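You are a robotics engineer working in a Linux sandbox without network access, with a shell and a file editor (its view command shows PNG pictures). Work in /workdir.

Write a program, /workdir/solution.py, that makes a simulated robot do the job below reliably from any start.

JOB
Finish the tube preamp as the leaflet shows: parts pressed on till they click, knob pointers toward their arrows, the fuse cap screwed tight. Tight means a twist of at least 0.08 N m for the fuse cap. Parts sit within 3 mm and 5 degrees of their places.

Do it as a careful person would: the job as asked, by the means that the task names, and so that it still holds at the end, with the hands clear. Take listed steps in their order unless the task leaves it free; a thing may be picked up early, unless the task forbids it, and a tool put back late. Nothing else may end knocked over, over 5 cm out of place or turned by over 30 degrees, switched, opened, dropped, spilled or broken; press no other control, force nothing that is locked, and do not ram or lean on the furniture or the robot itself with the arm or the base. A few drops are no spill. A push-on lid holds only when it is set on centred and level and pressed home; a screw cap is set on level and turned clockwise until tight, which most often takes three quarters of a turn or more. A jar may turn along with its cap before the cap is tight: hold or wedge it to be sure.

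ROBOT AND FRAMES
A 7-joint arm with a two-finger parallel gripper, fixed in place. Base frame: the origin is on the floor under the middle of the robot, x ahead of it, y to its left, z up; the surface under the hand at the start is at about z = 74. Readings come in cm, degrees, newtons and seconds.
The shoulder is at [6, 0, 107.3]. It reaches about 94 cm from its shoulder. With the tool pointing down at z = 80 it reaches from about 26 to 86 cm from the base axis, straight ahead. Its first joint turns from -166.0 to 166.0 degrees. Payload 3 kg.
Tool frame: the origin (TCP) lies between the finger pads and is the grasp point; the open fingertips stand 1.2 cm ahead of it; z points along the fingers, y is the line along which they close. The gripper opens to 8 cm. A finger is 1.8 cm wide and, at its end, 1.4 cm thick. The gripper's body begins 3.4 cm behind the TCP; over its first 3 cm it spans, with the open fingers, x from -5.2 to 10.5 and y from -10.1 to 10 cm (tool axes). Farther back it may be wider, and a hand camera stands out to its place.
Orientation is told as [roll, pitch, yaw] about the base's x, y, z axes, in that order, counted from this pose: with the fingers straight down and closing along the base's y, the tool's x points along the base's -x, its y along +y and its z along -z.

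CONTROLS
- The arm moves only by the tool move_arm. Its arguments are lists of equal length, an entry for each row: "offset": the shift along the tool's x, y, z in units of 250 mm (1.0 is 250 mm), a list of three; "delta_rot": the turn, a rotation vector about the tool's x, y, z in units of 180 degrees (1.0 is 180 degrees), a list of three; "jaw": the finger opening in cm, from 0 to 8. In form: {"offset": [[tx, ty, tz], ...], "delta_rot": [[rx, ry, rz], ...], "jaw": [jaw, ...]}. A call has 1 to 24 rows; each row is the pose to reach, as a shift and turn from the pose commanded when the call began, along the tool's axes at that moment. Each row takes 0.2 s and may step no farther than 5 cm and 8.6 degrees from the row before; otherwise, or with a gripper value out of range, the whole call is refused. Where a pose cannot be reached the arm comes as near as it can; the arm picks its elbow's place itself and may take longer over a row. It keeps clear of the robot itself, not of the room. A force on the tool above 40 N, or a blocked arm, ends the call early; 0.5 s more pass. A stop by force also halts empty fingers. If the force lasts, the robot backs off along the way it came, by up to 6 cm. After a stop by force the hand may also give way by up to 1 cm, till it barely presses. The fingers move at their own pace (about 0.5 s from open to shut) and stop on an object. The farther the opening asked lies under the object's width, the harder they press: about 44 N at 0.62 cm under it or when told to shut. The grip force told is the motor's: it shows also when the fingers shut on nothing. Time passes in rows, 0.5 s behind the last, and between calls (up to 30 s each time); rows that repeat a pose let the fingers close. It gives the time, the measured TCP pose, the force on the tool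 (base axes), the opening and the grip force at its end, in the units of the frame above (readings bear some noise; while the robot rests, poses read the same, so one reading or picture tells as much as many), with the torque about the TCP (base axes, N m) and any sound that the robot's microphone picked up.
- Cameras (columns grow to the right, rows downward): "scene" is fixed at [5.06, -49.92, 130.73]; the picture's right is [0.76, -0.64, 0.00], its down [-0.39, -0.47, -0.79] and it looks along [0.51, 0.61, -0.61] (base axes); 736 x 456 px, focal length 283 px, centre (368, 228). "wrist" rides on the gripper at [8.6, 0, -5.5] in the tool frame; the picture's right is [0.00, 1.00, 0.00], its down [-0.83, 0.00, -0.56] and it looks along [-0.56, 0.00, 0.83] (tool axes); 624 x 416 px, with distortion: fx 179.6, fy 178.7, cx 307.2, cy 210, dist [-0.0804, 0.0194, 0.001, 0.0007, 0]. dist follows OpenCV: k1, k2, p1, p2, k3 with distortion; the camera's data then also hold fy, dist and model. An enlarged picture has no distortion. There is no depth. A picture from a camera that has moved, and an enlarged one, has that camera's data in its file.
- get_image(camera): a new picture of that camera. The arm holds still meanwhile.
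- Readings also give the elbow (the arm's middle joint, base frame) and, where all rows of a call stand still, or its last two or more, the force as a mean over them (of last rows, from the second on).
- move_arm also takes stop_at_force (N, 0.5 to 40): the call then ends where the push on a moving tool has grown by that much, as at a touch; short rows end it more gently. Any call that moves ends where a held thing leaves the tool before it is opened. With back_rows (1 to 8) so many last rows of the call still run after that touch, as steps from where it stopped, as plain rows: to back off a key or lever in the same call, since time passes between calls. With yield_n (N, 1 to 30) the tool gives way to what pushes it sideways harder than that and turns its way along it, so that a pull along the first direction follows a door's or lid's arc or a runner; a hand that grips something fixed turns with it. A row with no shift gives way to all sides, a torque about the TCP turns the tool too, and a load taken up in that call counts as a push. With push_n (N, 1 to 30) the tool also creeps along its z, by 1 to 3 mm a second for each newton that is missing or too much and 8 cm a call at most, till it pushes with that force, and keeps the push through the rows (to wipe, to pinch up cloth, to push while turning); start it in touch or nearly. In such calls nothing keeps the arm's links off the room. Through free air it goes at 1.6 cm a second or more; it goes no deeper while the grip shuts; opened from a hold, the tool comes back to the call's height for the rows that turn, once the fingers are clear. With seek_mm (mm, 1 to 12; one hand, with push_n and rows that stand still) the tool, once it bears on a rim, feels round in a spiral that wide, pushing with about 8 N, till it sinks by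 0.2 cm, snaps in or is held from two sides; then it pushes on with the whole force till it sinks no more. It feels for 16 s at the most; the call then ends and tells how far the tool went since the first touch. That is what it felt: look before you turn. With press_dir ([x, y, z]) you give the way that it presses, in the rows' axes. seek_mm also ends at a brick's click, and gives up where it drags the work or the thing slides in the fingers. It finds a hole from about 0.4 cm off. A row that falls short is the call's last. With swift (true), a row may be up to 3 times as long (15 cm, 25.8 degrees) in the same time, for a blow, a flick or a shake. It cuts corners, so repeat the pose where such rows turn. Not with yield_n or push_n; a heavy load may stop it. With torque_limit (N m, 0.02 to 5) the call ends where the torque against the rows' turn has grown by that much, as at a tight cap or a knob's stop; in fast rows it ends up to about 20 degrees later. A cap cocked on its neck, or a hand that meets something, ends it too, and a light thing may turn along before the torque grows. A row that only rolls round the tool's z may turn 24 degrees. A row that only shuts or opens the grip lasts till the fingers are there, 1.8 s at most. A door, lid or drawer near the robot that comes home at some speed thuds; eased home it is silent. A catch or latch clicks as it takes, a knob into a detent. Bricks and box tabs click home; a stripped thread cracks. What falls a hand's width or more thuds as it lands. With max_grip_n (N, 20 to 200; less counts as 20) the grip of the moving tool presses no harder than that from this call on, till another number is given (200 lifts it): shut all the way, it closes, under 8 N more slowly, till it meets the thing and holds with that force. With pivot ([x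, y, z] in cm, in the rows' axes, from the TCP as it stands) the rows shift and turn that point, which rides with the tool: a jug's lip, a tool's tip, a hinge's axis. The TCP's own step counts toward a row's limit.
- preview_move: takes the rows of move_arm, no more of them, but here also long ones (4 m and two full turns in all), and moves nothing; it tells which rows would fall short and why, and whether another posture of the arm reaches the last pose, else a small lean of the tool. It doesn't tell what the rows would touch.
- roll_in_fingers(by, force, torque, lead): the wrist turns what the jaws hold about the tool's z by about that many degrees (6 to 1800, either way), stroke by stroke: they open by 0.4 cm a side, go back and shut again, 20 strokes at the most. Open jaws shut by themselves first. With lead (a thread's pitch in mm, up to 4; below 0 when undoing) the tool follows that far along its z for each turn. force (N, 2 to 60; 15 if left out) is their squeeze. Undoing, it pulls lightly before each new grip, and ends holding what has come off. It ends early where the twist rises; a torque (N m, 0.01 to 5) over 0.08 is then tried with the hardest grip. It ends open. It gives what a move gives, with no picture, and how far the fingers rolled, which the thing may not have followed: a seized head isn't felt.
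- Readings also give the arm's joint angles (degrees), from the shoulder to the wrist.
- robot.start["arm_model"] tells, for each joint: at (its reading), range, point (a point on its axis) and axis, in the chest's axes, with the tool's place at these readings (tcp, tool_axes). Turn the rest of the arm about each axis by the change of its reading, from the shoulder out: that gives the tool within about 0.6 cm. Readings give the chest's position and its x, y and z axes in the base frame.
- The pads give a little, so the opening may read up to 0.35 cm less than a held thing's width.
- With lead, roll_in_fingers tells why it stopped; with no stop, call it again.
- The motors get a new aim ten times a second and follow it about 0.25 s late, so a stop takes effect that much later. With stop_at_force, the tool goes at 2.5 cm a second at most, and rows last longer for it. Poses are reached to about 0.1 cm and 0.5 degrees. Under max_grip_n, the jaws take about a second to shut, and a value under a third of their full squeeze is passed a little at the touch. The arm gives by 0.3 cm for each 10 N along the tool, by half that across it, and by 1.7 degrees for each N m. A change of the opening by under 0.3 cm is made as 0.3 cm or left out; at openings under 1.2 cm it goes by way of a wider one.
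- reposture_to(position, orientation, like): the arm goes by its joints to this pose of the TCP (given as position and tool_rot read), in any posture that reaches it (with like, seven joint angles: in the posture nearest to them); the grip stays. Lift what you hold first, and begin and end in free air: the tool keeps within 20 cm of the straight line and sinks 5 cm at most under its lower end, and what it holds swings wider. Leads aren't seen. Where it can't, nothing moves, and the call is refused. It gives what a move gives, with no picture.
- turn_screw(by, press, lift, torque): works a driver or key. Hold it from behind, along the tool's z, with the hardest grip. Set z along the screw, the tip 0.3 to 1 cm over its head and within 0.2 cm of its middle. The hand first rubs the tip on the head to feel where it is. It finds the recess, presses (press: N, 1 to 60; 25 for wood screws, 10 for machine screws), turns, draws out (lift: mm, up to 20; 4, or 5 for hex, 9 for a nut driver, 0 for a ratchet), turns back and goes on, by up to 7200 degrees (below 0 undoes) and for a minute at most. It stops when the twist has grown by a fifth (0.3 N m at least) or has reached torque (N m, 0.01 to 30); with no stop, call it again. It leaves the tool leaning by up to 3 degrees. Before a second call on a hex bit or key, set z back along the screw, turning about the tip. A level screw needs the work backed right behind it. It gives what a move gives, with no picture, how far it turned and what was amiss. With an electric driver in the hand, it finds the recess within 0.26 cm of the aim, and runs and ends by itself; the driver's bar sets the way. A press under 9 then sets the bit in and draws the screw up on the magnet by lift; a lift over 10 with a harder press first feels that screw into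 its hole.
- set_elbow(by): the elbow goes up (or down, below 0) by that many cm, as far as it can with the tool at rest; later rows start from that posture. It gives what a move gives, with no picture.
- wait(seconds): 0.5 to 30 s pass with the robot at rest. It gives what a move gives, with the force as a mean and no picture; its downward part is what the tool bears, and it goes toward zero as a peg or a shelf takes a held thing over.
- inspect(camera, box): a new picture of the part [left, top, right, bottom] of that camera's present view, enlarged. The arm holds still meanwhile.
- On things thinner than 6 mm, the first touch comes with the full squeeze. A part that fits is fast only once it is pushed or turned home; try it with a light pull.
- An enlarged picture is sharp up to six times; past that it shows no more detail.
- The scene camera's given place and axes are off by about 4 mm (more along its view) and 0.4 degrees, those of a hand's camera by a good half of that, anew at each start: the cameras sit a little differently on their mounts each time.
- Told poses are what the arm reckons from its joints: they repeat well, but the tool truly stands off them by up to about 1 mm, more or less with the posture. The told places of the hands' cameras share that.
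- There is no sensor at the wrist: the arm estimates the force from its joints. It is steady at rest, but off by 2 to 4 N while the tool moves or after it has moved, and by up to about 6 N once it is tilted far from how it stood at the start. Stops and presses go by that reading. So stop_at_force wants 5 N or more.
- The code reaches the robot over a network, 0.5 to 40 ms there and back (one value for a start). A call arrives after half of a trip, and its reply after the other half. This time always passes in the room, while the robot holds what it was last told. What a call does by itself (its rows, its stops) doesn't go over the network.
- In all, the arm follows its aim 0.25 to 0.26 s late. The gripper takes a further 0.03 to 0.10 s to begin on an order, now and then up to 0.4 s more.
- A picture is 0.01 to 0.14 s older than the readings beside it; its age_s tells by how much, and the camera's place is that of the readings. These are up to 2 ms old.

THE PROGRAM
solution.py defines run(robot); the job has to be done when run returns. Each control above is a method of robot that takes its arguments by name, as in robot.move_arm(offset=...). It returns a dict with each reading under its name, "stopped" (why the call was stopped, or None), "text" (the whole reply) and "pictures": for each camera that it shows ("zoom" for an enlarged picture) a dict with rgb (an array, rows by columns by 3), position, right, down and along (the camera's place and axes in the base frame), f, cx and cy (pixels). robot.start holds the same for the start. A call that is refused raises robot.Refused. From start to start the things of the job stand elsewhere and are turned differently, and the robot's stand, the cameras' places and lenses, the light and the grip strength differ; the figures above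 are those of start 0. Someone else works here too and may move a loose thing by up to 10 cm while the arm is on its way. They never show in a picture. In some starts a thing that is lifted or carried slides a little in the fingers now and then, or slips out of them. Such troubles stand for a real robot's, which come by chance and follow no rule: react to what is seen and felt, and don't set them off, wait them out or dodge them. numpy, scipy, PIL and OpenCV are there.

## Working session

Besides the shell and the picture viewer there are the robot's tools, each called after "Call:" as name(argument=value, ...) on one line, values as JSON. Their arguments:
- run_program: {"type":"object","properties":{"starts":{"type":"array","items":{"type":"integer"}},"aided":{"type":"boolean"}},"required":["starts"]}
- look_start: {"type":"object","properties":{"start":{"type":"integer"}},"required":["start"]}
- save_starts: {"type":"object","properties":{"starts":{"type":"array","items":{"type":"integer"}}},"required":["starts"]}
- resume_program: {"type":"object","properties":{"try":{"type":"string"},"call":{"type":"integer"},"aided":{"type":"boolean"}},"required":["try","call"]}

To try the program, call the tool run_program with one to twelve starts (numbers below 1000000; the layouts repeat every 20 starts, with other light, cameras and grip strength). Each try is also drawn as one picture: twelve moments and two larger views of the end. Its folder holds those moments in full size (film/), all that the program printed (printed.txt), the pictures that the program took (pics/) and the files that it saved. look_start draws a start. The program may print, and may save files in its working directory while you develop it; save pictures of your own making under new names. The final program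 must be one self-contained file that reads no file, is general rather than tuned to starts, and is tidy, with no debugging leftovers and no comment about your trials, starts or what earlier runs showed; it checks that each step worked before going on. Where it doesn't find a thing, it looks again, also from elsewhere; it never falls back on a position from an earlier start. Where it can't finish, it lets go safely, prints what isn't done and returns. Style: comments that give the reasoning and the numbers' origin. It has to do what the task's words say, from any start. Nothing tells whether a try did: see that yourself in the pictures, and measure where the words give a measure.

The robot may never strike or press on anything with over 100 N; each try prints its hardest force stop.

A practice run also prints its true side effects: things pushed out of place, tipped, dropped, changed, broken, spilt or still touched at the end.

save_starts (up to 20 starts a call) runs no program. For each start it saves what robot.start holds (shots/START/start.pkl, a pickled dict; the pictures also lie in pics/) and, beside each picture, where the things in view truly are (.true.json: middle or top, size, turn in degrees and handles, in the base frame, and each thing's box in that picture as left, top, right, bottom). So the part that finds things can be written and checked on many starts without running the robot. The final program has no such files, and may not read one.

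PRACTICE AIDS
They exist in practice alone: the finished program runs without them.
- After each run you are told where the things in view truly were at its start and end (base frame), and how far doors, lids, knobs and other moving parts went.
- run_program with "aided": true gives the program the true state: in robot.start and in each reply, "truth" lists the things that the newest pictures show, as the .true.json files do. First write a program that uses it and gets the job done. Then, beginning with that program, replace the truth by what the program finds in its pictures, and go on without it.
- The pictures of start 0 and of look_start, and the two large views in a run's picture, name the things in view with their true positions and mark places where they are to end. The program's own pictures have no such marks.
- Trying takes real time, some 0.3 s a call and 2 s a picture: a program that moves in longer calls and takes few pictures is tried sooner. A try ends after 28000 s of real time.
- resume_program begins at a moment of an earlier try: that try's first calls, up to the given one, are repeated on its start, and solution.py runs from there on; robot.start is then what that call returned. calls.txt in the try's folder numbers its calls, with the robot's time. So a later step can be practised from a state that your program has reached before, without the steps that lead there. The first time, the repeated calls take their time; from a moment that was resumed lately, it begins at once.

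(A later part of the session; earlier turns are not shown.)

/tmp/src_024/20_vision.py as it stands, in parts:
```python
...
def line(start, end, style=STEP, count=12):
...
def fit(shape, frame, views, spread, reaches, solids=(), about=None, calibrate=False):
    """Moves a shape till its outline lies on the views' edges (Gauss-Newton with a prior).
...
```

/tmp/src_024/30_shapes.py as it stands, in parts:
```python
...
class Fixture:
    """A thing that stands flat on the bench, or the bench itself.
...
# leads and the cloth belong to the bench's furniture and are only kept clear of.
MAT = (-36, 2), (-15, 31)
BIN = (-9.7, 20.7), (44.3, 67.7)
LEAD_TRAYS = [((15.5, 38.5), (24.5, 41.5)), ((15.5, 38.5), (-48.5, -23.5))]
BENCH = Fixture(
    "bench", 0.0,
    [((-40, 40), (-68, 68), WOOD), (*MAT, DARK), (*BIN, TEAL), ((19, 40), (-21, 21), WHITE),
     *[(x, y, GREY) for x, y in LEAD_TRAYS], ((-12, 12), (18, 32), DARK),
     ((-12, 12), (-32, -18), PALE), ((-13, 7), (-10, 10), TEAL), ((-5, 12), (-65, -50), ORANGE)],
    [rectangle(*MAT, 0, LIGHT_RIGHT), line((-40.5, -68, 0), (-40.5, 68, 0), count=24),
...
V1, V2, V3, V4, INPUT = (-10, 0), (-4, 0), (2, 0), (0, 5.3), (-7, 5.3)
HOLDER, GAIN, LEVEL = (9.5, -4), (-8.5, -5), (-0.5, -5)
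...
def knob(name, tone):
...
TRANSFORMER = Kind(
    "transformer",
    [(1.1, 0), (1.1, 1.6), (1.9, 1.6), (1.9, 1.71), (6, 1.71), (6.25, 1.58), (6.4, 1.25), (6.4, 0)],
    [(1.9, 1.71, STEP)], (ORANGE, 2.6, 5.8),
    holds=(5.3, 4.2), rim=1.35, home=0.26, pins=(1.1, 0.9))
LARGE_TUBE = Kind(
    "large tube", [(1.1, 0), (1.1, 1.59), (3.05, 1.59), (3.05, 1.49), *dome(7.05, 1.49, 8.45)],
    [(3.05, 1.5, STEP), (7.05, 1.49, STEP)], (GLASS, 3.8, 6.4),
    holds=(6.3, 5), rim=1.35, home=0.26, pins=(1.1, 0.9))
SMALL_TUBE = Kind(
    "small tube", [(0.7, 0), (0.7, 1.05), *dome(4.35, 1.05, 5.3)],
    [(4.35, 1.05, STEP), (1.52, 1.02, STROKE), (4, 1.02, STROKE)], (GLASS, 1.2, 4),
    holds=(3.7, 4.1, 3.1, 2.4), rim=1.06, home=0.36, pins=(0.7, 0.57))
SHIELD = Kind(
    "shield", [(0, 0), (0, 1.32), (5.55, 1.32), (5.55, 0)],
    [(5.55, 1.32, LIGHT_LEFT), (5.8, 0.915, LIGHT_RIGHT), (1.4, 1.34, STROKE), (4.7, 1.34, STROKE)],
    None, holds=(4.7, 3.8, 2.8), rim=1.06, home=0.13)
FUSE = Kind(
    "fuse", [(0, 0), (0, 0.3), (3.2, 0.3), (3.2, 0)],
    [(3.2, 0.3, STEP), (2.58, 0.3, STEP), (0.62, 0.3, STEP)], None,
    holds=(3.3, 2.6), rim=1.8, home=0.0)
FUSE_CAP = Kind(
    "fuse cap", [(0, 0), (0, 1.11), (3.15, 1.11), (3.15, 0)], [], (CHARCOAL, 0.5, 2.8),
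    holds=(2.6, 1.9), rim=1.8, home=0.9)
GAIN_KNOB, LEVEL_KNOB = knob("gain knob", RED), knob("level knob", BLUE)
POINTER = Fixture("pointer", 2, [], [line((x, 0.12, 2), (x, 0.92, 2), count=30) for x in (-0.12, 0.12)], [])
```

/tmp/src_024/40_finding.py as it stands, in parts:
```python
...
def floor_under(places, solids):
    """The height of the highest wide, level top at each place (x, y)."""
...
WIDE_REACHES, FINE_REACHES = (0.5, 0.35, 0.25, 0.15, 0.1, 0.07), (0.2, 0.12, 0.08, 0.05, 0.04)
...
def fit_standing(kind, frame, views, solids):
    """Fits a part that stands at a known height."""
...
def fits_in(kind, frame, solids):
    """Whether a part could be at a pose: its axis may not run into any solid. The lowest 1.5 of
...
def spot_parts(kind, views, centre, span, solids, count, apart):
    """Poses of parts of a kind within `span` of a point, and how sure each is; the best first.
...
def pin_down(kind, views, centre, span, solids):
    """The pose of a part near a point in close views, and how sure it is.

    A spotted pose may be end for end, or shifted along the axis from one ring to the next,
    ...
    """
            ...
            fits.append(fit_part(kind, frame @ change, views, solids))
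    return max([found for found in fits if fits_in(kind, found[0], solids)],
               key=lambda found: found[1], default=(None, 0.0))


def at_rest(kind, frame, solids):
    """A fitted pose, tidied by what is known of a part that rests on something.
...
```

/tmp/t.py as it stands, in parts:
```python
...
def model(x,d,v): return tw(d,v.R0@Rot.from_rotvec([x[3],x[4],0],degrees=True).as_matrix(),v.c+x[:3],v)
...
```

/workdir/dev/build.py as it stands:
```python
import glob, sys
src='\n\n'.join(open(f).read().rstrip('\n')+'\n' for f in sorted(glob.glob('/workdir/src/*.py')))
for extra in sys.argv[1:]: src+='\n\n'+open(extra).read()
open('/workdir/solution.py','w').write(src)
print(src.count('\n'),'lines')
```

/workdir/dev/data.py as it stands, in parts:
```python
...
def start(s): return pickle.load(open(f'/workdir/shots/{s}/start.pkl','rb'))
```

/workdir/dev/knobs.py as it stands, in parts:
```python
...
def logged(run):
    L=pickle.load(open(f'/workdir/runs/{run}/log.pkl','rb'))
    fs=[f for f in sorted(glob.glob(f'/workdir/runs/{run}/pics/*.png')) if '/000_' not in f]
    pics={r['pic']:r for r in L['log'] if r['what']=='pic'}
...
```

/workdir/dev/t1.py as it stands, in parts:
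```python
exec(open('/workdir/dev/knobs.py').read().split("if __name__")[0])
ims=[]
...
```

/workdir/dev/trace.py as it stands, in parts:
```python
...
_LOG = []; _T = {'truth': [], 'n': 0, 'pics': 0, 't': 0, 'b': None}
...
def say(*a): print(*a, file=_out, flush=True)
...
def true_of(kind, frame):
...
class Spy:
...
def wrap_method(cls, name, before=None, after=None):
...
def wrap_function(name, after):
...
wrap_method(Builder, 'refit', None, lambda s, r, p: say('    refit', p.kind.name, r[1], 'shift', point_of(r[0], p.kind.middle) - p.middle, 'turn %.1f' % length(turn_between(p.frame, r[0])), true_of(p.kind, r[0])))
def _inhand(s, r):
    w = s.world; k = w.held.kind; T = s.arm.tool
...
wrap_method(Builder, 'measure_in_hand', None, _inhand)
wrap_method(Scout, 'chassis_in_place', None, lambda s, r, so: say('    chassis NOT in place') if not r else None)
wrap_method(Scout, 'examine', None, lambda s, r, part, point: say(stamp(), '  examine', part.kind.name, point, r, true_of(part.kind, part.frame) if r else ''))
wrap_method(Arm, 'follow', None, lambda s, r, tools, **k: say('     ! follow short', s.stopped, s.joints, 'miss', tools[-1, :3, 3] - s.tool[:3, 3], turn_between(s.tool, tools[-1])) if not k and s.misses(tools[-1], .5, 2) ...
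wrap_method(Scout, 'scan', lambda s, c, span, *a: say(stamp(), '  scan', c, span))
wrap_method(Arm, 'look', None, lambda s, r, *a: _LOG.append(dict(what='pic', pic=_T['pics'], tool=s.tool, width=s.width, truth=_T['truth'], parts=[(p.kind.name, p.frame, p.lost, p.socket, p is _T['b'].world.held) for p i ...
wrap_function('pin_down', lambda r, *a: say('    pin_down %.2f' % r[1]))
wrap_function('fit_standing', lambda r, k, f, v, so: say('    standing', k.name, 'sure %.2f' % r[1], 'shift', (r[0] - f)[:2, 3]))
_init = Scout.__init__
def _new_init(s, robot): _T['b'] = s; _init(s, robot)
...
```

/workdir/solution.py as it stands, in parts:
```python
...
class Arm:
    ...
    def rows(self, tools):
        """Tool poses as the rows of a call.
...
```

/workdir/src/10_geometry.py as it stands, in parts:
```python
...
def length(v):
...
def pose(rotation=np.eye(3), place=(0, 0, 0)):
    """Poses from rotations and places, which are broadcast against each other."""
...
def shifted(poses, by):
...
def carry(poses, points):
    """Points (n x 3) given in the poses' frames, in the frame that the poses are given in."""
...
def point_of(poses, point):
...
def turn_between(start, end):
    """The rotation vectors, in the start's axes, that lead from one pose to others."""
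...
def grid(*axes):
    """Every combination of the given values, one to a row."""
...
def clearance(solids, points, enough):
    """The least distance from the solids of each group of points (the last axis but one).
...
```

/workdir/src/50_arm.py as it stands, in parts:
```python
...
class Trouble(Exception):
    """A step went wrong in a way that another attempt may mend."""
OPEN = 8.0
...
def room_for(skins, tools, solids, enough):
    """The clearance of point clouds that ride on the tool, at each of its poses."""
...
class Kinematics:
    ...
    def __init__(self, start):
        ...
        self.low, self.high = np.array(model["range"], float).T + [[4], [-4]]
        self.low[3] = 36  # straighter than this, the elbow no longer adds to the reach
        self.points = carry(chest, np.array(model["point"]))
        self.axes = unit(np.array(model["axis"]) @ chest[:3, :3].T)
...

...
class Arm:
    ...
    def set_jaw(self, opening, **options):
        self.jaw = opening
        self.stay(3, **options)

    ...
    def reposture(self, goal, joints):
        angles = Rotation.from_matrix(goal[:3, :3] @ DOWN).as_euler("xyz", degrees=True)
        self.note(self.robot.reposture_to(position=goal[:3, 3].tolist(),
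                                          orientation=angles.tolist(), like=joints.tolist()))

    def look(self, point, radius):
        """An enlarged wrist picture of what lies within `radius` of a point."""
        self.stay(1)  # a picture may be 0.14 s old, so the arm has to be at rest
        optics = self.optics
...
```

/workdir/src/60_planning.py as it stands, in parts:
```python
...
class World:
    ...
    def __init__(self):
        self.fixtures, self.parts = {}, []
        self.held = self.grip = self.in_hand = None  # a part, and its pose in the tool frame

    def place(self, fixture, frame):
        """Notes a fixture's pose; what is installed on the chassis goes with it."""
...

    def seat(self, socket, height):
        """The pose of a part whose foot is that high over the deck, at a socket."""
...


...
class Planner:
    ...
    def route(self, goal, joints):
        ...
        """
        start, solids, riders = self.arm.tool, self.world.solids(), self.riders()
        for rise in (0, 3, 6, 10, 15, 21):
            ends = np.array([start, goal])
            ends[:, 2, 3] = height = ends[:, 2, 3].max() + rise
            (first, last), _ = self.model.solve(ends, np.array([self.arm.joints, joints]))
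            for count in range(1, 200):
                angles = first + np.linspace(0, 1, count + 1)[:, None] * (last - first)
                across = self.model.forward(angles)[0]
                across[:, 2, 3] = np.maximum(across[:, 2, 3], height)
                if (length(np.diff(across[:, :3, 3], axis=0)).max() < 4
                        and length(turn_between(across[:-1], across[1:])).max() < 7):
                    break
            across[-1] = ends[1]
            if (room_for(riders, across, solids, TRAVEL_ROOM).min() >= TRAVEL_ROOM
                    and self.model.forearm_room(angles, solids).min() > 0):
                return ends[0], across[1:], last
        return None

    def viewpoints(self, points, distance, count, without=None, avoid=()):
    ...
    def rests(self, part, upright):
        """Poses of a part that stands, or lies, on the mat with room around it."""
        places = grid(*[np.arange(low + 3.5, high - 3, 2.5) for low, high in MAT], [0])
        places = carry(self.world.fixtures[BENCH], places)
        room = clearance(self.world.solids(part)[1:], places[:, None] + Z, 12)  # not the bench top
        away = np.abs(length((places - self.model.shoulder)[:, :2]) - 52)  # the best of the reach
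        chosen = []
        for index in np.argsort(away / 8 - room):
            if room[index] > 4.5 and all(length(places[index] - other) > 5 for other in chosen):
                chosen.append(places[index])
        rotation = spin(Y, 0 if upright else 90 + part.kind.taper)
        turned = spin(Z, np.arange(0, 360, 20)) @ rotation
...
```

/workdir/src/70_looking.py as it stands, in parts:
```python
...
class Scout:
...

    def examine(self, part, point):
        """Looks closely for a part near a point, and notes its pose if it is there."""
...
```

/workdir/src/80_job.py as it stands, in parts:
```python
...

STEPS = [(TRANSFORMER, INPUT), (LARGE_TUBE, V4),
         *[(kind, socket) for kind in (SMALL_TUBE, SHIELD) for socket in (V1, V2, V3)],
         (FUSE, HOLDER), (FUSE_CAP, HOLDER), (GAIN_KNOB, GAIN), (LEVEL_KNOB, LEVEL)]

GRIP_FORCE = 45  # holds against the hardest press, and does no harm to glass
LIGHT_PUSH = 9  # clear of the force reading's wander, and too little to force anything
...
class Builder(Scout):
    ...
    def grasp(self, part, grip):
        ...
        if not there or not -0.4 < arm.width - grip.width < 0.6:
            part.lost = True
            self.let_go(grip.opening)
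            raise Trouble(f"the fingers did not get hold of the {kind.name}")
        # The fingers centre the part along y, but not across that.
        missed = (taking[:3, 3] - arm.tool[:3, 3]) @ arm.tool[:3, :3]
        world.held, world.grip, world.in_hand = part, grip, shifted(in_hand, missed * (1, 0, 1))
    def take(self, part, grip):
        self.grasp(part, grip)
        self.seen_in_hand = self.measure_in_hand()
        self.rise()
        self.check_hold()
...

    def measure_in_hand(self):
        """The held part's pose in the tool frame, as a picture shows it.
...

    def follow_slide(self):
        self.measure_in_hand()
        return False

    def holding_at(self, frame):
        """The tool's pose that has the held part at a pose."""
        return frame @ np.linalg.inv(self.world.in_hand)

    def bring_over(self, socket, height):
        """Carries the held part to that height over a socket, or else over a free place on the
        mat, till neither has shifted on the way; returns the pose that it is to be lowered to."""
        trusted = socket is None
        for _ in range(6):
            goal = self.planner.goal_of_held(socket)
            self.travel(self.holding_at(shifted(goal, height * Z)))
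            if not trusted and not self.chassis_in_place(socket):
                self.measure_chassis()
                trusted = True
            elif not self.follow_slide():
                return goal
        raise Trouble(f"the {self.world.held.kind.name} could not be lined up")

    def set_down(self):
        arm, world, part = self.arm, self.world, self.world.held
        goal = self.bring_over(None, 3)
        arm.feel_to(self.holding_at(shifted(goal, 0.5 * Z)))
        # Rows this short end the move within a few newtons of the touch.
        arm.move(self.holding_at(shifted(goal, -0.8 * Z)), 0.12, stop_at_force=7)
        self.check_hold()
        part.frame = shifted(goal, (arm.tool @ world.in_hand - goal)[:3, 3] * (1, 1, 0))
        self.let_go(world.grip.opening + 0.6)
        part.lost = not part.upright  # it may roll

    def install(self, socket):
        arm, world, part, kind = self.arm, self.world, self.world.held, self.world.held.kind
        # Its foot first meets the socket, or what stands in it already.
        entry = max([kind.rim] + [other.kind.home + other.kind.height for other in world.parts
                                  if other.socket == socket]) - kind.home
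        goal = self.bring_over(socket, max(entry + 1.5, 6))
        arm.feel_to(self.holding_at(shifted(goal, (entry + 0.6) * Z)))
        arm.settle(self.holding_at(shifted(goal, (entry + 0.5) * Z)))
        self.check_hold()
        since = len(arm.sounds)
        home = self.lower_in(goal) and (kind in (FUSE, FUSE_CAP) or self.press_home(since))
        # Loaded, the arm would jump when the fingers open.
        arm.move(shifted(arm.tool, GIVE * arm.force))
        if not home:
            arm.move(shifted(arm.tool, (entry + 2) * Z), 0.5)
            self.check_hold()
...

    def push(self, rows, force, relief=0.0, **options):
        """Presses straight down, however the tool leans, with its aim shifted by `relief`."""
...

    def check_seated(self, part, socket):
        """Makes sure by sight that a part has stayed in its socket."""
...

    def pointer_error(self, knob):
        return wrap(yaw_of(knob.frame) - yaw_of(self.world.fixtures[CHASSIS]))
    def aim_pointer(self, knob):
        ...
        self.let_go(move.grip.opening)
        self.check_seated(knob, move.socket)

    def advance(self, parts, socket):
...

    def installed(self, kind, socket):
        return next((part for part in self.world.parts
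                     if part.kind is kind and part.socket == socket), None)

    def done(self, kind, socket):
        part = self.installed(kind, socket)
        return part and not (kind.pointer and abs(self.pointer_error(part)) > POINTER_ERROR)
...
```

```bash
cd /workdir; cp -r src /tmp/src_026; python3 - <<'EOF'
import re
def sub(f, a, b, n=1):
    s=open(f).read(); assert s.count(a)>=1, (f,a); open(f,'w').write(s.replace(a,b) if n==0 else s.replace(a,b,n))

# ---- arm
f='src/50_arm.py'
sub(f,'''        self.low[3] = 36  # straighter than this, the elbow no longer adds to the reach
''','''        # Straighter than 36, the elbow no longer adds to the reach. Bent, it keeps a reserve,
        # since near the shoulder it has to bend further as the hand rises.
        self.low[3], self.high[3] = 36, self.high[3] - 4
''')
sub(f,'''        self.jaw = opening
''','''        self.jaw = min(opening, OPEN)
''')
sub(f,'''        self.note(self.robot.reposture_to(position=goal[:3, 3].tolist(),
                                          orientation=angles.tolist(), like=joints.tolist()))
''','''        try:
            self.note(self.robot.reposture_to(position=goal[:3, 3].tolist(),
                                              orientation=angles.tolist(), like=joints.tolist()))
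        except self.robot.Refused as reason:
            raise Trouble("the arm cannot change its posture") from reason
''')

# ---- shapes
f='src/30_shapes.py'
sub(f,'''MAT = (-36, 2), (-15, 31)
''','''MAT = (-36, 2), (-15, 31)
WORK_AREA = (-29, -1), (-42, 36)  # clear of that furniture, and of the front edge at -40.5
''')

# ---- planning
f='src/60_planning.py'
sub(f,'''        start, solids, riders = self.arm.tool, self.world.solids(), self.riders()
        for rise in (0, 3, 6, 10, 15, 21):
            ends = np.array([start, goal])
            ends[:, 2, 3] = height = ends[:, 2, 3].max() + rise
            (first, last), _ = self.model.solve(ends, np.array([self.arm.joints, joints]))
            for count in range(1, 200):
                angles = first + np.linspace(0, 1, count + 1)[:, None] * (last - first)
                across = self.model.forward(angles)[0]
                across[:, 2, 3] = np.maximum(across[:, 2, 3], height)
                if (length(np.diff(across[:, :3, 3], axis=0)).max() < 4
                        and length(turn_between(across[:-1], across[1:])).max() < 7):
                    break
            across[-1] = ends[1]
            if (room_for(riders, across, solids, TRAVEL_ROOM).min() >= TRAVEL_ROOM
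                    and self.model.forearm_room(angles, solids).min() > 0):
                return ends[0], across[1:], last
        return None
''','''        model, solids, riders = self.model, self.world.solids(), self.riders()
        step = 2 if self.world.held else 4  # a part that slips out is not to be flung far
        for rise in (0, 3, 6, 10, 15, 21):
            ends = np.array([self.arm.tool, goal])
            ends[:, 2, 3] = ends[:, 2, 3].max() + rise
            postures, reached = model.solve(ends, np.array([self.arm.joints, joints]))
            ends[~reached] = model.forward(postures)[0][~reached]  # as near as the arm gets
            for count in range(2, 200):
                angles = np.linspace(*postures, count)
                across = model.forward(angles)[0]
                across[:, 2, 3] = np.maximum(across[:, 2, 3], ends[:, 2, 3].min())
                if (length(np.diff(across[:, :3, 3], axis=0)).max() < step
                        and length(turn_between(across[:-1], across[1:])).max() < 7):
                    break
            across[-1] = ends[1]
            if (room_for(riders, across, solids, TRAVEL_ROOM).min() >= TRAVEL_ROOM
                    and model.forearm_room(angles, solids).min() > 0):
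                return ends[0], across[1:], postures[1]
        return None
''')
sub(f,'''        """Poses of a part that stands, or lies, on the mat with room around it."""
        places = grid(*[np.arange(low + 3.5, high - 3, 2.5) for low, high in MAT], [0])
        places = carry(self.world.fixtures[BENCH], places)
        room = clearance(self.world.solids(part)[1:], places[:, None] + Z, 12)  # not the bench top
        away = np.abs(length((places - self.model.shoulder)[:, :2]) - 52)  # the best of the reach
        chosen = []
        for index in np.argsort(away / 8 - room):
            if room[index] > 4.5 and all(length(places[index] - other) > 5 for other in chosen):
                chosen.append(places[index])
''','''        """Poses of a part that stands, or lies, on the bench with room around it."""
        places = grid(*[np.arange(*bounds, 2) for bounds in WORK_AREA], [0])
        places = carry(self.world.fixtures[BENCH], places)
        room = clearance(self.world.solids(part)[1:], places[:, None] + Z, 10)  # not the bench top
        # The hand gets at a place from all sides between 34 and 70 from the shoulder.
        off_reach = np.abs(length((places - self.model.shoulder)[:, :2]) - 52)
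        cost = (off_reach / 8 + np.maximum(off_reach - 18, 0) + length(places - part.middle) / 25
                - room)
        chosen = []
        for index in np.argsort(cost):
            if room[index] > 4.5 and all(length(places[index] - other) > 5 for other in chosen):
                chosen.append(places[index])
''')
EOF
grep -n "on the mat\|the mat" src/*.py | cut -c1-150
```

```text
src/10_geometry.py:5:first stood up on the mat; each is then taken from above, measured in the fingers, set into
src/60_planning.py:81:    """How to take a part, and the pose that it is to be brought to: at a socket or on the mat."""
src/60_planning.py:313:        """Where to bring the held part as it now lies in the fingers: at a socket, or on the mat."""
src/70_looking.py:125:        """The light's tint, from the bare wood in front of the leaflet and beside the mat."""
```

```bash
cd /workdir; python3 - <<'EOF'
def sub(f, a, b, n=1):
    s=open(f).read(); assert s.count(a)>=1, (f,a); open(f,'w').write(s.replace(a,b,n))

f='src/30_shapes.py'
sub(f,"holds=(2.6, 1.9), rim=1.8, home=0.9)","holds=(2.6, 1.9), rim=1.8, home=0.55)")
sub(f,'''POINTER = Fixture("pointer", 2, [], [line((x, 0.12, 2), (x, 0.92, 2), count=30) for x in (-0.12, 0.12)], [])
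''','''POINTER = Fixture("pointer", 2, [],
                  [line((x, 0.12, 2), (x, 0.92, 2), count=30) for x in (-0.12, 0.12)], [])

# The leaflet's steps.
STEPS = [(TRANSFORMER, INPUT), (LARGE_TUBE, V4),
         *[(kind, socket) for kind in (SMALL_TUBE, SHIELD) for socket in (V1, V2, V3)],
         (FUSE, HOLDER), (FUSE_CAP, HOLDER), (GAIN_KNOB, GAIN), (LEVEL_KNOB, LEVEL)]
''')

f='src/60_planning.py'
sub(f,'''        self.held = self.grip = self.in_hand = None  # a part, and its pose in the tool frame
''','''        self.held = self.grip = self.in_hand = None  # a part, and its pose in the tool frame
        self.blanks = []  # where a part seemed to be, but the fingers closed on nothing
''')
sub(f,'''    def seat(self, socket, height):''','''    def installed(self, kind, socket):
        return next((part for part in self.parts
                     if part.kind is kind and part.socket == socket), None)

    def seat(self, socket, height):''')
sub(f,"brought to: at a socket or on the mat.","brought to, at a socket or not.")
sub(f,'''"""Where to bring the held part as it now lies in the fingers: at a socket, or on the mat."""''','''"""Where to bring the held part as it now lies in the fingers: a socket, or the bench."""''')

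f='src/70_looking.py'
s=open(f).read()
s=s[:s.index("    def examine(self, part, point):")]+'''    def identify(self, part, views, point):
        """The likeliest pose of a part near a point, and how sure it is.

        It may lie or stand about, or have dropped onto or into a free socket of its kind.
        """
        world, kind, solids = self.world, part.kind, self.world.solids(part)
        seats = [world.seat(socket, height) for other, socket in STEPS
                 if other is kind and not world.installed(kind, socket)
                 for height in np.linspace(kind.home, kind.rim, 4)]
        found = pin_down(kind, views, point, 2.5, solids)
        found += [fit_standing(kind, seat, views, solids) for seat in seats
                  if length(seat[:2, 3] - point[:2]) < 2.5]
        for index, (frame, sure) in enumerate(found):
            blanks = sum(length(point_of(frame, kind.middle) - blank) < 1 for blank in world.blanks)
            found[index] = frame, sure - 0.08 * blanks
        return max(found, key=lambda fitted: fitted[1], default=(None, 0.0))

    def examine(self, part, point):
        """Looks closely for a part near a point, and notes its pose if it is there."""
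        kind, solids = part.kind, self.world.solids(part)
        radius = kind.height / 2 + 2.4
        views = self.close_views(point, radius, 2, part)
        frame, sure = self.identify(part, views, point)
        if SURE - 0.12 < sure < SURE + 0.1:  # a third side settles a doubt
            point = point_of(frame, kind.middle)
            views += self.close_views(point, radius, 1, part, [view.eye for view in views])
            frame, sure = self.identify(part, views, point)
        if sure > SURE:
            frame = at_rest(kind, frame, solids)
            if kind.pointer and frame[2, 2] > 0.99:
                frame = fit_standing(kind, frame, views, solids)[0]
            part.frame, part.lost = frame, False
        return sure > SURE

    def pick_out(self, kind, views, centre, span):
        """Spots the lost parts of a kind in wide views, and examines the likeliest spots."""
        tried = []
        for frame, sure in spot_parts(kind, views, centre, span, self.world.solids(), 80, 1.5):
            lost = [part for part in self.world.loose(kind) if part.lost]
            middle = point_of(frame, kind.middle)
            if not lost or sure < 0.15 or len(tried) == 7:
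                break
            if (all(length(middle - other) > 1.8 for other in tried)
                    and fits_in(kind, frame, self.world.solids())):
                tried.append(middle)
                self.examine(lost[0], middle)

    def find(self, part):
        """Finds a lost part: where it was, else ever wider round there, else on the whole bench."""
        world, kind = self.world, part.kind
        last = part.middle
        floor = floor_under(last[None, :2], world.solids())[0]
        last[2] = min(last[2], floor + kind.height / 2 + 0.8)
        if self.examine(part, last):
            return
        areas = sorted(carry(world.fixtures[BENCH], grid((-22, 8), (-40, 0, 40), [0])),
                       key=lambda area: length(area - last))
        for centre, span in [(last, 14), (last, 25), *[(area, 26) for area in areas]]:
            views = self.scan(centre, span)
            self.follow_fixtures(views)
            self.pick_out(kind, views, centre, span)
            if not part.lost:
                return
        raise GiveUp(f"a {kind.name} is nowhere in sight")
'''
open(f,'w').write(s)

f='src/40_finding.py'
sub(f,'''    """The pose of a part near a point in close views, and how sure it is.
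''','''    """Poses that a part near a point may have in close views, and how sure each is.
''')
sub(f,'''    return max([found for found in fits if fits_in(kind, found[0], solids)],
               key=lambda found: found[1], default=(None, 0.0))
''','''    return [(frame, sure) for frame, sure in fits if fits_in(kind, frame, solids)]
''')

f='src/80_job.py'
sub(f,'''STEPS = [(TRANSFORMER, INPUT), (LARGE_TUBE, V4),
         *[(kind, socket) for kind in (SMALL_TUBE, SHIELD) for socket in (V1, V2, V3)],
         (FUSE, HOLDER), (FUSE_CAP, HOLDER), (GAIN_KNOB, GAIN), (LEVEL_KNOB, LEVEL)]

''','')
sub(f,'''            part.lost = True
            self.let_go(grip.opening)
''','''            part.lost = True
            if there:
                world.blanks.append(part.middle)
            self.let_go(grip.opening)
''')
sub(f,'''        self.seen_in_hand = self.measure_in_hand()
''','')
s=open(f).read()
a=s.index("    def measure_in_hand(self):"); b=s.index("    def holding_at(self, frame):")
s=s[:a]+'''    def follow_slide(self):
        """Corrects the held part's pose in the fingers if a picture shows that it has slid.

        Between flat pads it can only slide along them and swivel about their normal. Both run
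        partly along the camera's sight, so they are measured to no better than 0.2 and 4
        degrees, and to twice that on a part that is held from the side.
        """
        arm, world = self.arm, self.world
        kind, expected = world.held.kind, arm.tool @ world.in_hand
        view = arm.look(point_of(expected, kind.middle), kind.height / 2 + 1.5)
        seen, sure = fit(kind, expected, [view], (0.3, 0.05, 0.3, 0.3, 5, 0.3),
                         (0.3, *FINE_REACHES), about=arm.tool)
        slide = max(length((seen - expected)[:3, 3]) / 0.35,
                    length(turn_between(expected, seen)) / 5.5)
        if sure < SEEN or slide < 1 + world.grip.lean / 70:
            return False
        world.in_hand = np.linalg.inv(arm.tool) @ seen
        return True

'''+s[b:]
a=s.index("    def bring_over(self, socket, height):"); b=s.index("    def push(self, rows")
s=s[:a]+'''    def bring_over(self, socket, height):
        """Carries the held part to that height over a socket, till neither it nor the chassis
        has shifted on the way; returns the pose that it is to be lowered to."""
        measured = False
        for _ in range(6):
            goal = self.planner.goal_of_held(socket)
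            self.travel(self.holding_at(shifted(goal, height * Z)))
            if not measured and not self.chassis_in_place(socket):
                self.measure_chassis()
                measured = True
            elif not self.follow_slide():
                return goal
        raise Trouble(f"the {self.world.held.kind.name} could not be lined up")

    def set_down(self):
        arm, world, part = self.arm, self.world, self.world.held
        goal = self.planner.goal_of_held(None)
        self.travel(self.holding_at(shifted(goal, 3 * Z)))
        arm.feel_to(self.holding_at(shifted(goal, 0.5 * Z)))
        # Rows this short end the move within a few newtons of the touch.
        arm.move(self.holding_at(shifted(goal, -0.8 * Z)), 0.12, stop_at_force=7)
        self.check_hold()
        part.frame = shifted(goal, (arm.tool @ world.in_hand - goal)[:3, 3] * (1, 1, 0))
        self.let_go(world.grip.opening + 0.6)
        part.lost = not part.upright  # it may roll

    def install(self, socket):
        arm, world, part, kind = self.arm, self.world, self.world.held, self.world.held.kind
        # Its foot first meets the socket, or what stands in it already.
        entry = max([kind.rim] + [other.kind.home + other.kind.height for other in world.parts
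                                  if other.socket == socket]) - kind.home
        goal = self.bring_over(socket, max(entry + 1.5, 6))
        arm.feel_to(self.holding_at(shifted(goal, (entry + 0.6) * Z)))
        self.check_hold()
        arm.settle(self.holding_at(shifted(goal, (entry + 0.5) * Z)))
        self.check_hold()
        since = len(arm.sounds)
        home = self.lower_in(goal) and (kind in (FUSE, FUSE_CAP) or self.press_home(since))
        # Loaded, the arm would jump when the fingers open.
        arm.move(shifted(arm.tool, GIVE * arm.force))
        if not home:
            arm.move(shifted(arm.tool, (entry + 2) * Z), 0.5)
            self.check_hold()
            raise Trouble(f"the {kind.name} did not go home")
        tight = kind is not FUSE_CAP or self.screw_tight()
        part.frame = goal
        self.let_go(world.grip.opening)
        if not tight or arm.heard("pop", since):  # the sound of a part that comes off again
            part.lost = True
            raise Trouble(f"the {kind.name} is not fast")
        if kind is FUSE or kind.pointer:
            self.check_seated(part)
        part.socket = socket

'''+s[b:]
a=s.index("    def check_seated(self, part, socket):"); b=s.index("    def pointer_error(self, knob):")
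s=s[:a]+'''    def check_seated(self, part):
        """Looks at what no click tells: that the fuse has stayed in, and where a knob points."""
        seat = part.frame
        frame, as_expected = self.refit(part)
        if not as_expected:
            part.lost, part.socket = True, None
            self.find(part)
            frame = part.frame
            if not part.upright or length((frame - seat)[:3, 3] * (1, 1, 0.5)) > 0.4:
                raise Trouble(f"the {part.kind.name} did not stay in its socket")
        part.frame = pose(frame[:3, :3], seat[:3, 3])

'''+s[b:]
s=s.replace('''        self.check_seated(knob, move.socket)
''','''        self.check_seated(knob)
        knob.socket = move.socket
''')
a=s.index("    def installed(self, kind, socket):"); b=s.index("    def done(self, kind, socket):")
s=s[:a]+s[b:]
s=s.replace("self.installed(","self.world.installed(").replace("not self.world.installed(kind, socket):\n                    self.attempt","not world.installed(kind, socket):\n                    self.attempt").replace("self.aim_pointer, self.world.installed(","self.aim_pointer, world.installed(")
open(f,'w').write(s)

f='dev/trace.py'
s=open(f).read()
a=s.index("def _inhand(s, r):"); b=s.index("wrap_method(Scout, 'chassis_in_place'")
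s=s[:a]+'''def _before_slide(s): _T['in_hand'] = s.world.in_hand
def _inhand(s, r):
    w = s.world; k = w.held.kind; T = s.arm.tool; H = _T['in_hand']
    say('    in hand: width', s.arm.width, 'SLID %s %s' % ((w.in_hand - H)[:3, 3], turn_between(H, w.in_hand)) if r else '', true_of(k, T @ w.in_hand))
    _LOG.append(dict(what='hand', pic=_T['pics'], kind=k.name, tool=T, in_hand=H, width=s.arm.width, truth=_T['truth']))
wrap_method(Builder, 'follow_slide', _before_slide, _inhand)
'''+s[b:]
s=s.replace('''wrap_function('pin_down', lambda r, *a: say('    pin_down %.2f' % r[1]))
wrap_function('fit_standing', lambda r, k, f, v, so: say('    standing', k.name, 'sure %.2f' % r[1], 'shift', (r[0] - f)[:2, 3]))
''','''wrap_method(Scout, 'identify', None, lambda s, r, part, v, p: say('    identify %.2f' % r[1], len(v), point_of(r[0], part.kind.middle) if r[1] else '', true_of(part.kind, r[0]) if r[1] else ''))
wrap_method(Scout, 'take_stock', None, lambda s, r, *a: say('    stock lost:', [p.kind.name for p in s.world.parts if p.lost]))
''')
s=s.replace("if not k and s.misses(tools[-1], .5, 2) else None","if not k and s.misses(tools[-1], 1, 2) else None")
s=s.replace("wrap_method(Arm, 'look', None, lambda s, r, *a: _LOG.append(dict(what='pic',","wrap_method(Arm, 'look', None, lambda s, r, *a: _LOG.append(dict(what='pic', point=a[0],")
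open(f,'w').write(s)
EOF
sed -n '/def aim_pointer/,$p' src/80_job.py; ls runs/026_start21/pics | wc -l; ls runs/026_start21/pics | head -5; ls runs/026_start21/pics | tail -3; ls runs/026_start29/pics | wc -l
```

```text
    def aim_pointer(self, knob):
        """Turns an installed knob, which may have twisted in the fingers, toward its arrow."""
        arm, world = self.arm, self.world
        move = self.planner.own_move(knob, knob.socket, 0, world.solids(knob))
        if move is None or move.socket is None:
            raise Trouble(f"no grip can be had on the {knob.kind.name}")
        self.grasp(knob, move.grip)
        turn = spin(Z, -self.pointer_error(knob))
        arm.feel_to(pose(turn @ arm.tool[:3, :3], arm.tool[:3, 3]))
        knob.frame = move.goal
        self.let_go(move.grip.opening)
        self.check_seated(knob)
        knob.socket = move.socket

    def advance(self, parts, socket):
        """Makes one move toward a socket, or toward standing up, with the handiest of the parts."""
        world = self.world
        for part in parts:
            if part.lost:
                self.find(part)

        def handiness(part):
            return part.upright, clearance(world.solids(part)[1:], part.middle[None] + Z, 9)

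        moves = (self.planner.next_move(part, socket)
                 for part in sorted(parts, key=handiness, reverse=True))
        move = next(filter(None, moves), None)
        if move is None:
            raise Trouble(f"no grip can be had on the {parts[0].kind.name}")
        self.take(move.part, move.grip)
        return self.install(socket) if move.socket else self.set_down()

    def attempt(self, action, *arguments):
        """Does something that may go wrong; what a mishap leaves in the hand is set down."""
        for _ in range(4):
            try:
                return action(*arguments)
            except Trouble as trouble:
                print(f"Trying again: {trouble}.")
            if not self.world.held:
                return None
            action, arguments = self.set_down, ()
        raise GiveUp(f"the {self.world.held.kind.name} cannot be set down")

    def done(self, kind, socket):
        part = self.world.installed(kind, socket)
        return part and not (kind.pointer and abs(self.pointer_error(part)) > POINTER_ERROR)

    def work(self):
        world = self.world
        self.survey()
        # The tubes that lie about are stood up first, while nothing tall is on the chassis.
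        for _ in range(20):
            lying = [part for part in world.loose(SMALL_TUBE) if part.lost or not part.upright]
            if lying:
                self.attempt(self.advance, lying, None)
        for kind, socket in STEPS:
            for _ in range(15):
                if not world.installed(kind, socket):
                    self.attempt(self.advance, world.loose(kind), socket)
                elif not self.done(kind, socket):
                    self.attempt(self.aim_pointer, world.installed(kind, socket))
            if not self.done(kind, socket):
                raise GiveUp(f"the {kind.name} cannot be installed")

    def withdraw(self):
        """Raises the hand clear. What it still holds is first lowered till it bears, and left."""
        arm = self.arm
        if self.world.held:
            arm.feel_to(shifted(arm.tool, (TABLE - arm.tool[2, 3]) * Z))
            self.let_go(self.world.grip.opening)
        arm.move(shifted(arm.tool, max(TABLE + 24 - arm.tool[2, 3], 0) * Z), 2.5)


def run(robot):
    builder = Builder(robot)
    try:
        builder.work()
    except (GiveUp, Trouble, robot.Refused) as reason:
        print(f"Stopping: {reason}.")
    builder.withdraw()
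    missing = [kind.name for kind, socket in STEPS if not builder.done(kind, socket)]
    print("Not installed: " + ", ".join(missing) if missing else "The preamp is finished.")
1626
000_scene.json
000_scene.png
000_wrist.json
000_wrist.png
004_zoom.json
993_zoom.png
998_zoom.json
998_zoom.png
276
```

```bash
cd /workdir; python3 - <<'EOF'
def sub(f, a, b, n=1):
    s=open(f).read(); assert s.count(a)>=1, (f,a); open(f,'w').write(s.replace(a,b,n))
sub('src/70_looking.py',"if other is kind and not world.installed(kind, socket)","if other is kind and world.installed(kind, socket) in (None, part)")
sub('dev/knobs.py',"sorted(glob.glob(f'/workdir/runs/{run}/pics/*.png'))","sorted(glob.glob(f'/workdir/runs/{run}/pics/*.png'),key=lambda f:int(f.split('/')[-1].split('_')[0]))")
EOF
cat > dev/exp_drop.py <<'EOF'
# ---- development only: lets parts fall on purpose, to practise finding them again
_D = {'left': None, 'dice': None, 'p': 0.4, 'limit': 2600}
def _plan_drop(s, part, grip):
    if _D['dice'] is None: _D['dice'] = np.random.default_rng(int(abs(s.arm.robot.start['position'][0] * 100 + s.arm.optics['f'] * 1000)))
    _D['left'] = None; _D['next'] = int(_D['dice'].uniform(3, 62)) if _D['dice'].random() < _D['p'] * (0.4 if part.kind is SMALL_TUBE and not part.upright else 1) else None
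    if _T['t'] > _D['limit']: raise GiveUp('time')
def _arm_drop(s, r, part, grip): _D['left'] = _D['next']
wrap_method(Builder, 'take', _plan_drop)
wrap_method(Builder, 'grasp', None, _arm_drop)
def _check_time(s, *a):
    if _T['t'] > _D['limit']: raise GiveUp('time')
wrap_method(Scout, 'scan', _check_time)
_getattr = Spy.__getattr__
def _dropping(s, name):
    call = _getattr(s, name)
    if name != 'move_arm': return call
    def g(**kw):
        b = _T['b']; n = len(kw['jaw'])
        if not b.world.held or 'push_n' in kw or kw['jaw'][0] > 0: _D['left'] = None
        if _D['left'] is None or n <= _D['left']:
            if _D['left'] is not None: _D['left'] -= n
            return call(**kw)
        k = _D['left']; _D['left'] = None; w = min(b.arm.width + 1.2, 8)
        pad = lambda rows: (rows + rows[-1:] * 3)[:k + 3]
        r = call(offset=pad(kw['offset']), delta_rot=pad(kw['delta_rot']), jaw=[0.0] * k + [w] * 3)
        call(offset=[[0, 0, 0]] * 2, delta_rot=[[0, 0, 0]] * 2, jaw=[w] * 2)
        r = call(offset=[[0, 0, 0]] * 3, delta_rot=[[0, 0, 0]] * 3, jaw=[0.0] * 3)
        say('   DROP', b.world.held.kind.name, r['position'], 'w', r['gripper_width'])
        r['stopped'] = 'the held thing left the tool'
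        return r
    return g
Spy.__getattr__ = _dropping
EOF
export OMP_NUM_THREADS=1; python3 dev/build.py dev/trace.py dev/exp_drop.py; python3 -c "import ast;ast.parse(open('solution.py').read())"; time python3 dev/test_plan.py
```

```text
2078 lines
1 18s stand layE stand sh:stand10 layE stand . . . . . . . . . . ga:seat0(0.35/0.01) le:seat0(0.20/0.01)
25 27s lay(0.05/0.00) stand sh:stand0 sh:stand10 layE stand layE(0.01/0.35) stand . . . . . . . sh:seat15 . . . .
27 7s layE stand lay stand . . . . . . . . . . . .
28 16s layE stand layE stand sh:stand0 layE stand . la:seat8 . . . . . . . . . .
20 10s lay stand lay stand lay stand . . . . . . . . . . ga:seat0(0.35/0.01) le:seat15
22 7s layE stand layE stand stand . . . . . . . . . . . le:seat0(0.35/0.01)
23 10s lay stand sh:stand0 layE stand . . . . . . . . . . . le:seat0(0.35/0.01)
24 13s layE stand layE stand layE stand . . . . . . . . . . . .
26 14s layE stand layE stand sh:stand0 layE stand . . . . . . . . . . . .
29 9s layE stand layE stand layE stand . . . . . . . . . . . .
30 18s lay stand layE stand sh:stand10 layE(-0.06/0.35) stand . . . . . . . . . . . .
31 22s sh:stand0 lay stand lay stand sh:stand10 lay stand . . . . . . . . . . . .
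32 21s layE stand lay stand sh:stand10 layE stand . . . . . . . . . . . .
33 14s layE stand lay stand sh:stand0 lay stand . . . . . . . . . . ga:seat0(0.35/0.01) .
35 24s layE stand layE stand layE stand . la:seat8 seat8 . . sh:seat8 sh:seat8 sh:stand30 . . . ga:seat8(0.35/-0.06) .
36 12s lay stand layE stand layE(0.02/0.35) stand . . . . . . . . . . . .
37 13s layE stand sh:stand0 layE stand layE stand . . . . . . . . . . . le:seat0(0.35/0.01)
38 21s layE stand sh:stand0 layE stand layE stand . . . . . . . . . . . .
real	2m28.161s
user	4m29.032s
sys	0m5.244s
```

Call:
run_program(starts=[34,37,21,26], aided=true)

```text
start 34: the program ran to its end; ended at 1073 s after 714 calls; force stops 0; side effects: none; picture: runs/027_start34/film.png
truly, at the start (base frame, cm): preamp chassis middle [56.2, 9.8, 78.9], turned -17.0 degrees; small tube middle [49.6, 33.1, 75.0], turned 178.0 degrees; small tube middle [67.2, 39.5, 75.9], turned -90.0 degrees; small tube middle [71.2, 42.4, 75.5], turned 143.0 degrees; tube shield middle [56.5, 29.8, 77.2], turned -90.0 degrees; tube shield middle [63.5, 29.8, 77.2], turned -90.0 degrees; tube shield middle [70.5, 29.8, 77.2], turned -90.0 degrees; large tube middle [71.5, -20.4, 78.9], turned -90.0 degrees; plug-in transformer middle [71.5, -13.8, 77.9], turned -90.0 degrees; gain knob middle [64.0, -13.8, 75.5], turned -90.0 degrees; level knob middle [57.0, -13.8, 75.5], turned -90.0 degrees; fuse cap middle [63.0, -20.4, 76.1], turned -90.0 degrees
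truly, at the end (base frame, cm): preamp chassis middle [56.1, 9.8, 78.9], turned -17.0 degrees; small tube middle [58.0, 9.2, 81.8], turned 105.0 degrees; small tube middle [52.3, 11.0, 81.8], turned 152.0 degrees; small tube middle [46.5, 12.7, 81.8], turned -87.0 degrees; tube shield middle [46.5, 12.7, 81.7], turned 103.0 degrees; tube shield middle [52.3, 11.0, 81.7], turned -47.0 degrees; tube shield middle [58.0, 9.2, 81.7], turned 43.0 degrees; large tube middle [57.7, 15.0, 83.2], turned 134.0 degrees; plug-in transformer middle [50.9, 16.8, 82.2], turned 8.0 degrees; gain knob middle [46.5, 7.5, 80.0], turned -17.0 degrees; level knob middle [54.2, 5.2, 80.0], turned -18.0 degrees; fuse cap middle [64.0, 3.2, 80.9], turned 109.0 degrees; fittings tray middle [64.0, -17.0, 74.9], turned -90.0 degrees; tube tray middle [63.9, 33.0, 74.9], turned -90.0 degrees; preamp leaflet middle [92.4, 8.9, 87.3], turned -91.0 degrees; green plug middle [83.7, -18.0, 75.1], turned -90.0 degrees
Trying again: the small tube slipped out of the fingers.
Trying again: the large tube did not go home.
Trying again: the small tube slipped out of the fingers.
Trying again: the fuse slipped out of the fingers.
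Trying again: the gain knob slipped out of the fingers.
The preamp is finished.

start 37: the program ran to its end; ended at 692 s after 463 calls; force stops 0; side effects: none; picture: runs/027_start37/film.png
truly, at the start (base frame, cm): preamp chassis middle [57.9, 11.4, 78.9], turned 93.0 degrees; small tube middle [64.4, 26.4, 75.0], turned 91.0 degrees; small tube middle [48.5, 44.0, 75.1], turned 161.0 degrees; small tube middle [57.6, 32.5, 75.5], turned 94.0 degrees; tube shield middle [56.5, 34.8, 77.2], turned -90.0 degrees; tube shield middle [63.5, 34.8, 77.2], turned -90.0 degrees; tube shield middle [70.5, 34.8, 77.2], turned -90.0 degrees; large tube middle [71.5, -15.4, 78.9], turned -90.0 degrees; plug-in transformer middle [71.5, -8.8, 77.9], turned -90.0 degrees; gain knob middle [64.0, -8.8, 75.5], turned -90.0 degrees; level knob middle [57.0, -8.8, 75.5], turned -90.0 degrees; fuse cap middle [63.0, -15.4, 76.1], turned -90.0 degrees; fittings tray middle [64.0, -12.0, 74.9], turned -90.0 degrees
truly, at the end (base frame, cm): preamp chassis middle [57.9, 11.4, 78.9], turned 93.0 degrees; small tube middle [42.1, 44.9, 75.1], turned 175.0 degrees; small tube middle [58.1, 7.4, 81.8], turned 150.0 degrees; tube shield middle [56.5, 34.8, 77.2], turned -90.0 degrees; tube shield middle [47.4, -29.0, 76.7], turned -74.0 degrees; large tube middle [52.5, 11.2, 83.2], turned -11.0 degrees; plug-in transformer middle [53.1, 4.2, 82.2], turned -157.0 degrees; level knob middle [57.0, -8.8, 75.5], turned -90.0 degrees; tube tray middle [64.0, 38.0, 74.9], turned -90.0 degrees; teal t-shirt middle [67.3, 68.1, 78.8], its own corners (two of the hem, then the upper outer ends) [[68.1, 58.8, 74.7], [65.4, 69.2, 74.6], [80.2, 60.1, 75.6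], [61.3, 61.2, 74.5]], the middle of its top edge [70.5, 79.2, 74.9], 12% lying open; t-shirt basket middle [69.5, 69.0, 78.2], turned 0.0 degrees
Trying again: the transformer slipped out of the fingers.
Trying again: the small tube slipped out of the fingers.
Trying again: no grip can be had on the small tube.
Trying again: no grip can be had on the small tube.
Trying again: no grip can be had on the small tube.
Trying again: no grip can be had on the small tube.
Trying again: no grip can be had on the small tube.
Trying again: no grip can be had on the small tube.
Trying again: no grip can be had on the small tube.
Trying again: no grip can be had on the small tube.
Trying again: no grip can be had on the small tube.
Trying again: no grip can be had on the small tube.
Trying again: no grip can be had on the small tube.
Trying again: no grip can be had on the small tube.
Trying again: no grip can be had on the small tube.
Trying again: no grip can be had on the small tube.
Stopping: the small tube cannot be installed.
Not installed: small tube, shield, shield, shield, fuse, fuse cap, gain knob, level knob

start 21: the program ran to its end; ended at 1770 s after 1206 calls; force stops 0; side effects: none; picture: runs/027_start21/film.png
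truly, at the start (base frame, cm): preamp chassis middle [38.4, 48.2, 78.9], turned -43.0 degrees; small tube middle [12.6, 56.1, 75.1], turned -153.0 degrees; small tube middle [14.3, 78.9, 75.1], turned -48.0 degrees; small tube middle [36.3, 81.6, 75.0], turned 44.0 degrees; tube shield middle [22.4, 64.6, 77.2], turned -45.0 degrees; tube shield middle [27.4, 69.5, 77.2], turned -45.0 degrees; tube shield middle [32.3, 74.5, 77.2], turned -45.0 degrees; large tube middle [68.5, 39.7, 78.9], turned -45.0 degrees; plug-in transformer middle [63.8, 44.3, 77.9], turned -45.0 degrees; gain knob middle [58.5, 39.0, 75.5], turned -45.0 degrees; level knob middle [53.6, 34.1, 75.5], turned -45.0 degrees; fuse cap middle [62.5, 33.7, 76.1], turned -45.0 degrees; tube tray middle [25.4, 72.1, 74.9], turned -45.0 degrees
truly, at the end (base frame, cm): preamp chassis middle [38.4, 48.2, 78.9], turned -43.0 degrees; tube shield middle [31.0, 55.0, 81.7], turned 128.0 degrees; tube shield middle [35.4, 50.9, 81.7], turned -58.0 degrees; tube shield middle [39.8, 46.8, 81.7], turned -112.0 degrees; large tube middle [42.0, 52.1, 83.2], turned 113.0 degrees; plug-in transformer middle [36.8, 56.7, 82.2], turned 113.0 degrees; gain knob middle [58.5, 39.1, 75.5], turned -45.0 degrees; level knob middle [53.6, 34.3, 75.5], turned -43.0 degrees; fuse cap middle [56.5, 11.2, 75.6], turned -87.0 degrees; orange polishing cloth middle [84.6, 16.1, 75.7], its own corners [[75.6, 15.8, 74.1], [79.2, 8.7, 74.6], [91.8, 20.2, 74.1], [81.3, 25.7, 74.1]], 26% lying open; fittings tray middle [60.8, 36.8, 74.9], turned -45.0 degrees; purple plug middle [89.5, 35.8, 75.1], turned -45.0 degrees; purple plug middle [86.7, 38.7, 75.1], turned -45.0 degrees; blue plug middle [83.9, 41.5, 75.1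], turned -45.0 degrees
Trying again: the small tube slipped out of the fingers.
Trying again: the small tube slipped out of the fingers.
Trying again: the small tube slipped out of the fingers.
Trying again: the small tube did not go home.
Trying again: the shield slipped out of the fingers.
Trying again: the shield slipped out of the fingers.
Trying again: the shield did not go home.
Trying again: the shield slipped out of the fingers.
Trying again: the shield slipped out of the fingers.
Trying again: the fuse cap slipped out of the fingers.
Trying again: no grip can be had on the fuse cap.
Trying again: no grip can be had on the fuse cap.
Trying again: no grip can be had on the fuse cap.
Trying again: no grip can be had on the fuse cap.
Trying again: no grip can be had on the fuse cap.
Trying again: no grip can be had on the fuse cap.
Trying again: no grip can be had on the fuse cap.
Trying again: no grip can be had on the fuse cap.
Trying again: no grip can be had on the fuse cap.
Trying again: no grip can be had on the fuse cap.
Trying again: no grip can be had on the fuse cap.
Trying again: no grip can be had on the fuse cap.
Trying again: no grip can be had on the fuse cap.
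Trying again: no grip can be had on the fuse cap.
Stopping: the fuse cap cannot be installed.
Not installed: fuse cap, gain knob, level knob

start 26: the program ran to its end; ended at 1204 s after 849 calls; force stops 0; side effects: none; picture: runs/027_start26/film.png
truly, at the start (base frame, cm): preamp chassis middle [66.0, -5.2, 78.9], turned -160.0 degrees; small tube middle [57.8, 21.5, 75.5], turned 0.0 degrees; small tube middle [78.7, 12.7, 75.8], turned -166.0 degrees; small tube middle [79.4, 25.1, 76.1], turned 71.0 degrees; tube shield middle [61.5, 14.8, 77.2], turned -90.0 degrees; tube shield middle [68.5, 14.8, 77.2], turned -90.0 degrees; tube shield middle [75.5, 14.8, 77.2], turned -90.0 degrees; large tube middle [76.1, -33.8, 78.9], turned -84.0 degrees; plug-in transformer middle [75.4, -27.2, 77.9], turned -84.0 degrees; gain knob middle [67.9, -28.0, 75.5], turned -84.0 degrees; level knob middle [61.0, -28.7, 75.5], turned -84.0 degrees; fuse cap middle [67.6, -34.6, 76.1], turned -84.0 degrees; fittings tray middle [68.3, -31.1, 74.9], turned -84.0 degrees
truly, at the end (base frame, cm): preamp chassis middle [66.0, -5.2, 78.9], turned -161.0 degrees; small tube middle [69.8, -3.9, 81.8], turned -172.0 degrees; small tube middle [64.1, -5.9, 81.8], turned 164.0 degrees; small tube middle [75.4, -1.9, 81.8], turned -115.0 degrees; tube shield middle [75.4, -1.9, 81.7], turned -41.0 degrees; tube shield middle [69.8, -3.9, 81.7], turned -11.0 degrees; tube shield middle [64.1, -5.9, 81.7], turned -102.0 degrees; large tube middle [67.8, -10.3, 83.2], turned 40.0 degrees; plug-in transformer middle [74.3, -7.8, 82.2], turned -5.0 degrees; gain knob middle [72.3, 2.3, 80.0], turned -160.0 degrees; level knob middle [64.8, -0.4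, 80.0], turned -160.0 degrees; fuse cap middle [55.7, -4.6, 80.9], turned -35.0 degrees; tube tray middle [69.0, 18.0, 74.9], turned -90.0 degrees; preamp leaflet middle [97.4, -5.9, 87.3], turned -92.0 degrees; yellow plug middle [88.7, 20.0, 75.1], turned -90.0 degrees; fittings tray middle [68.3, -31.1, 74.9], turned -84.0 degrees
Trying again: the small tube did not go home.
Trying again: the small tube was not as it had been seen.
Trying again: the fuse slipped out of the fingers.
The preamp is finished.
```

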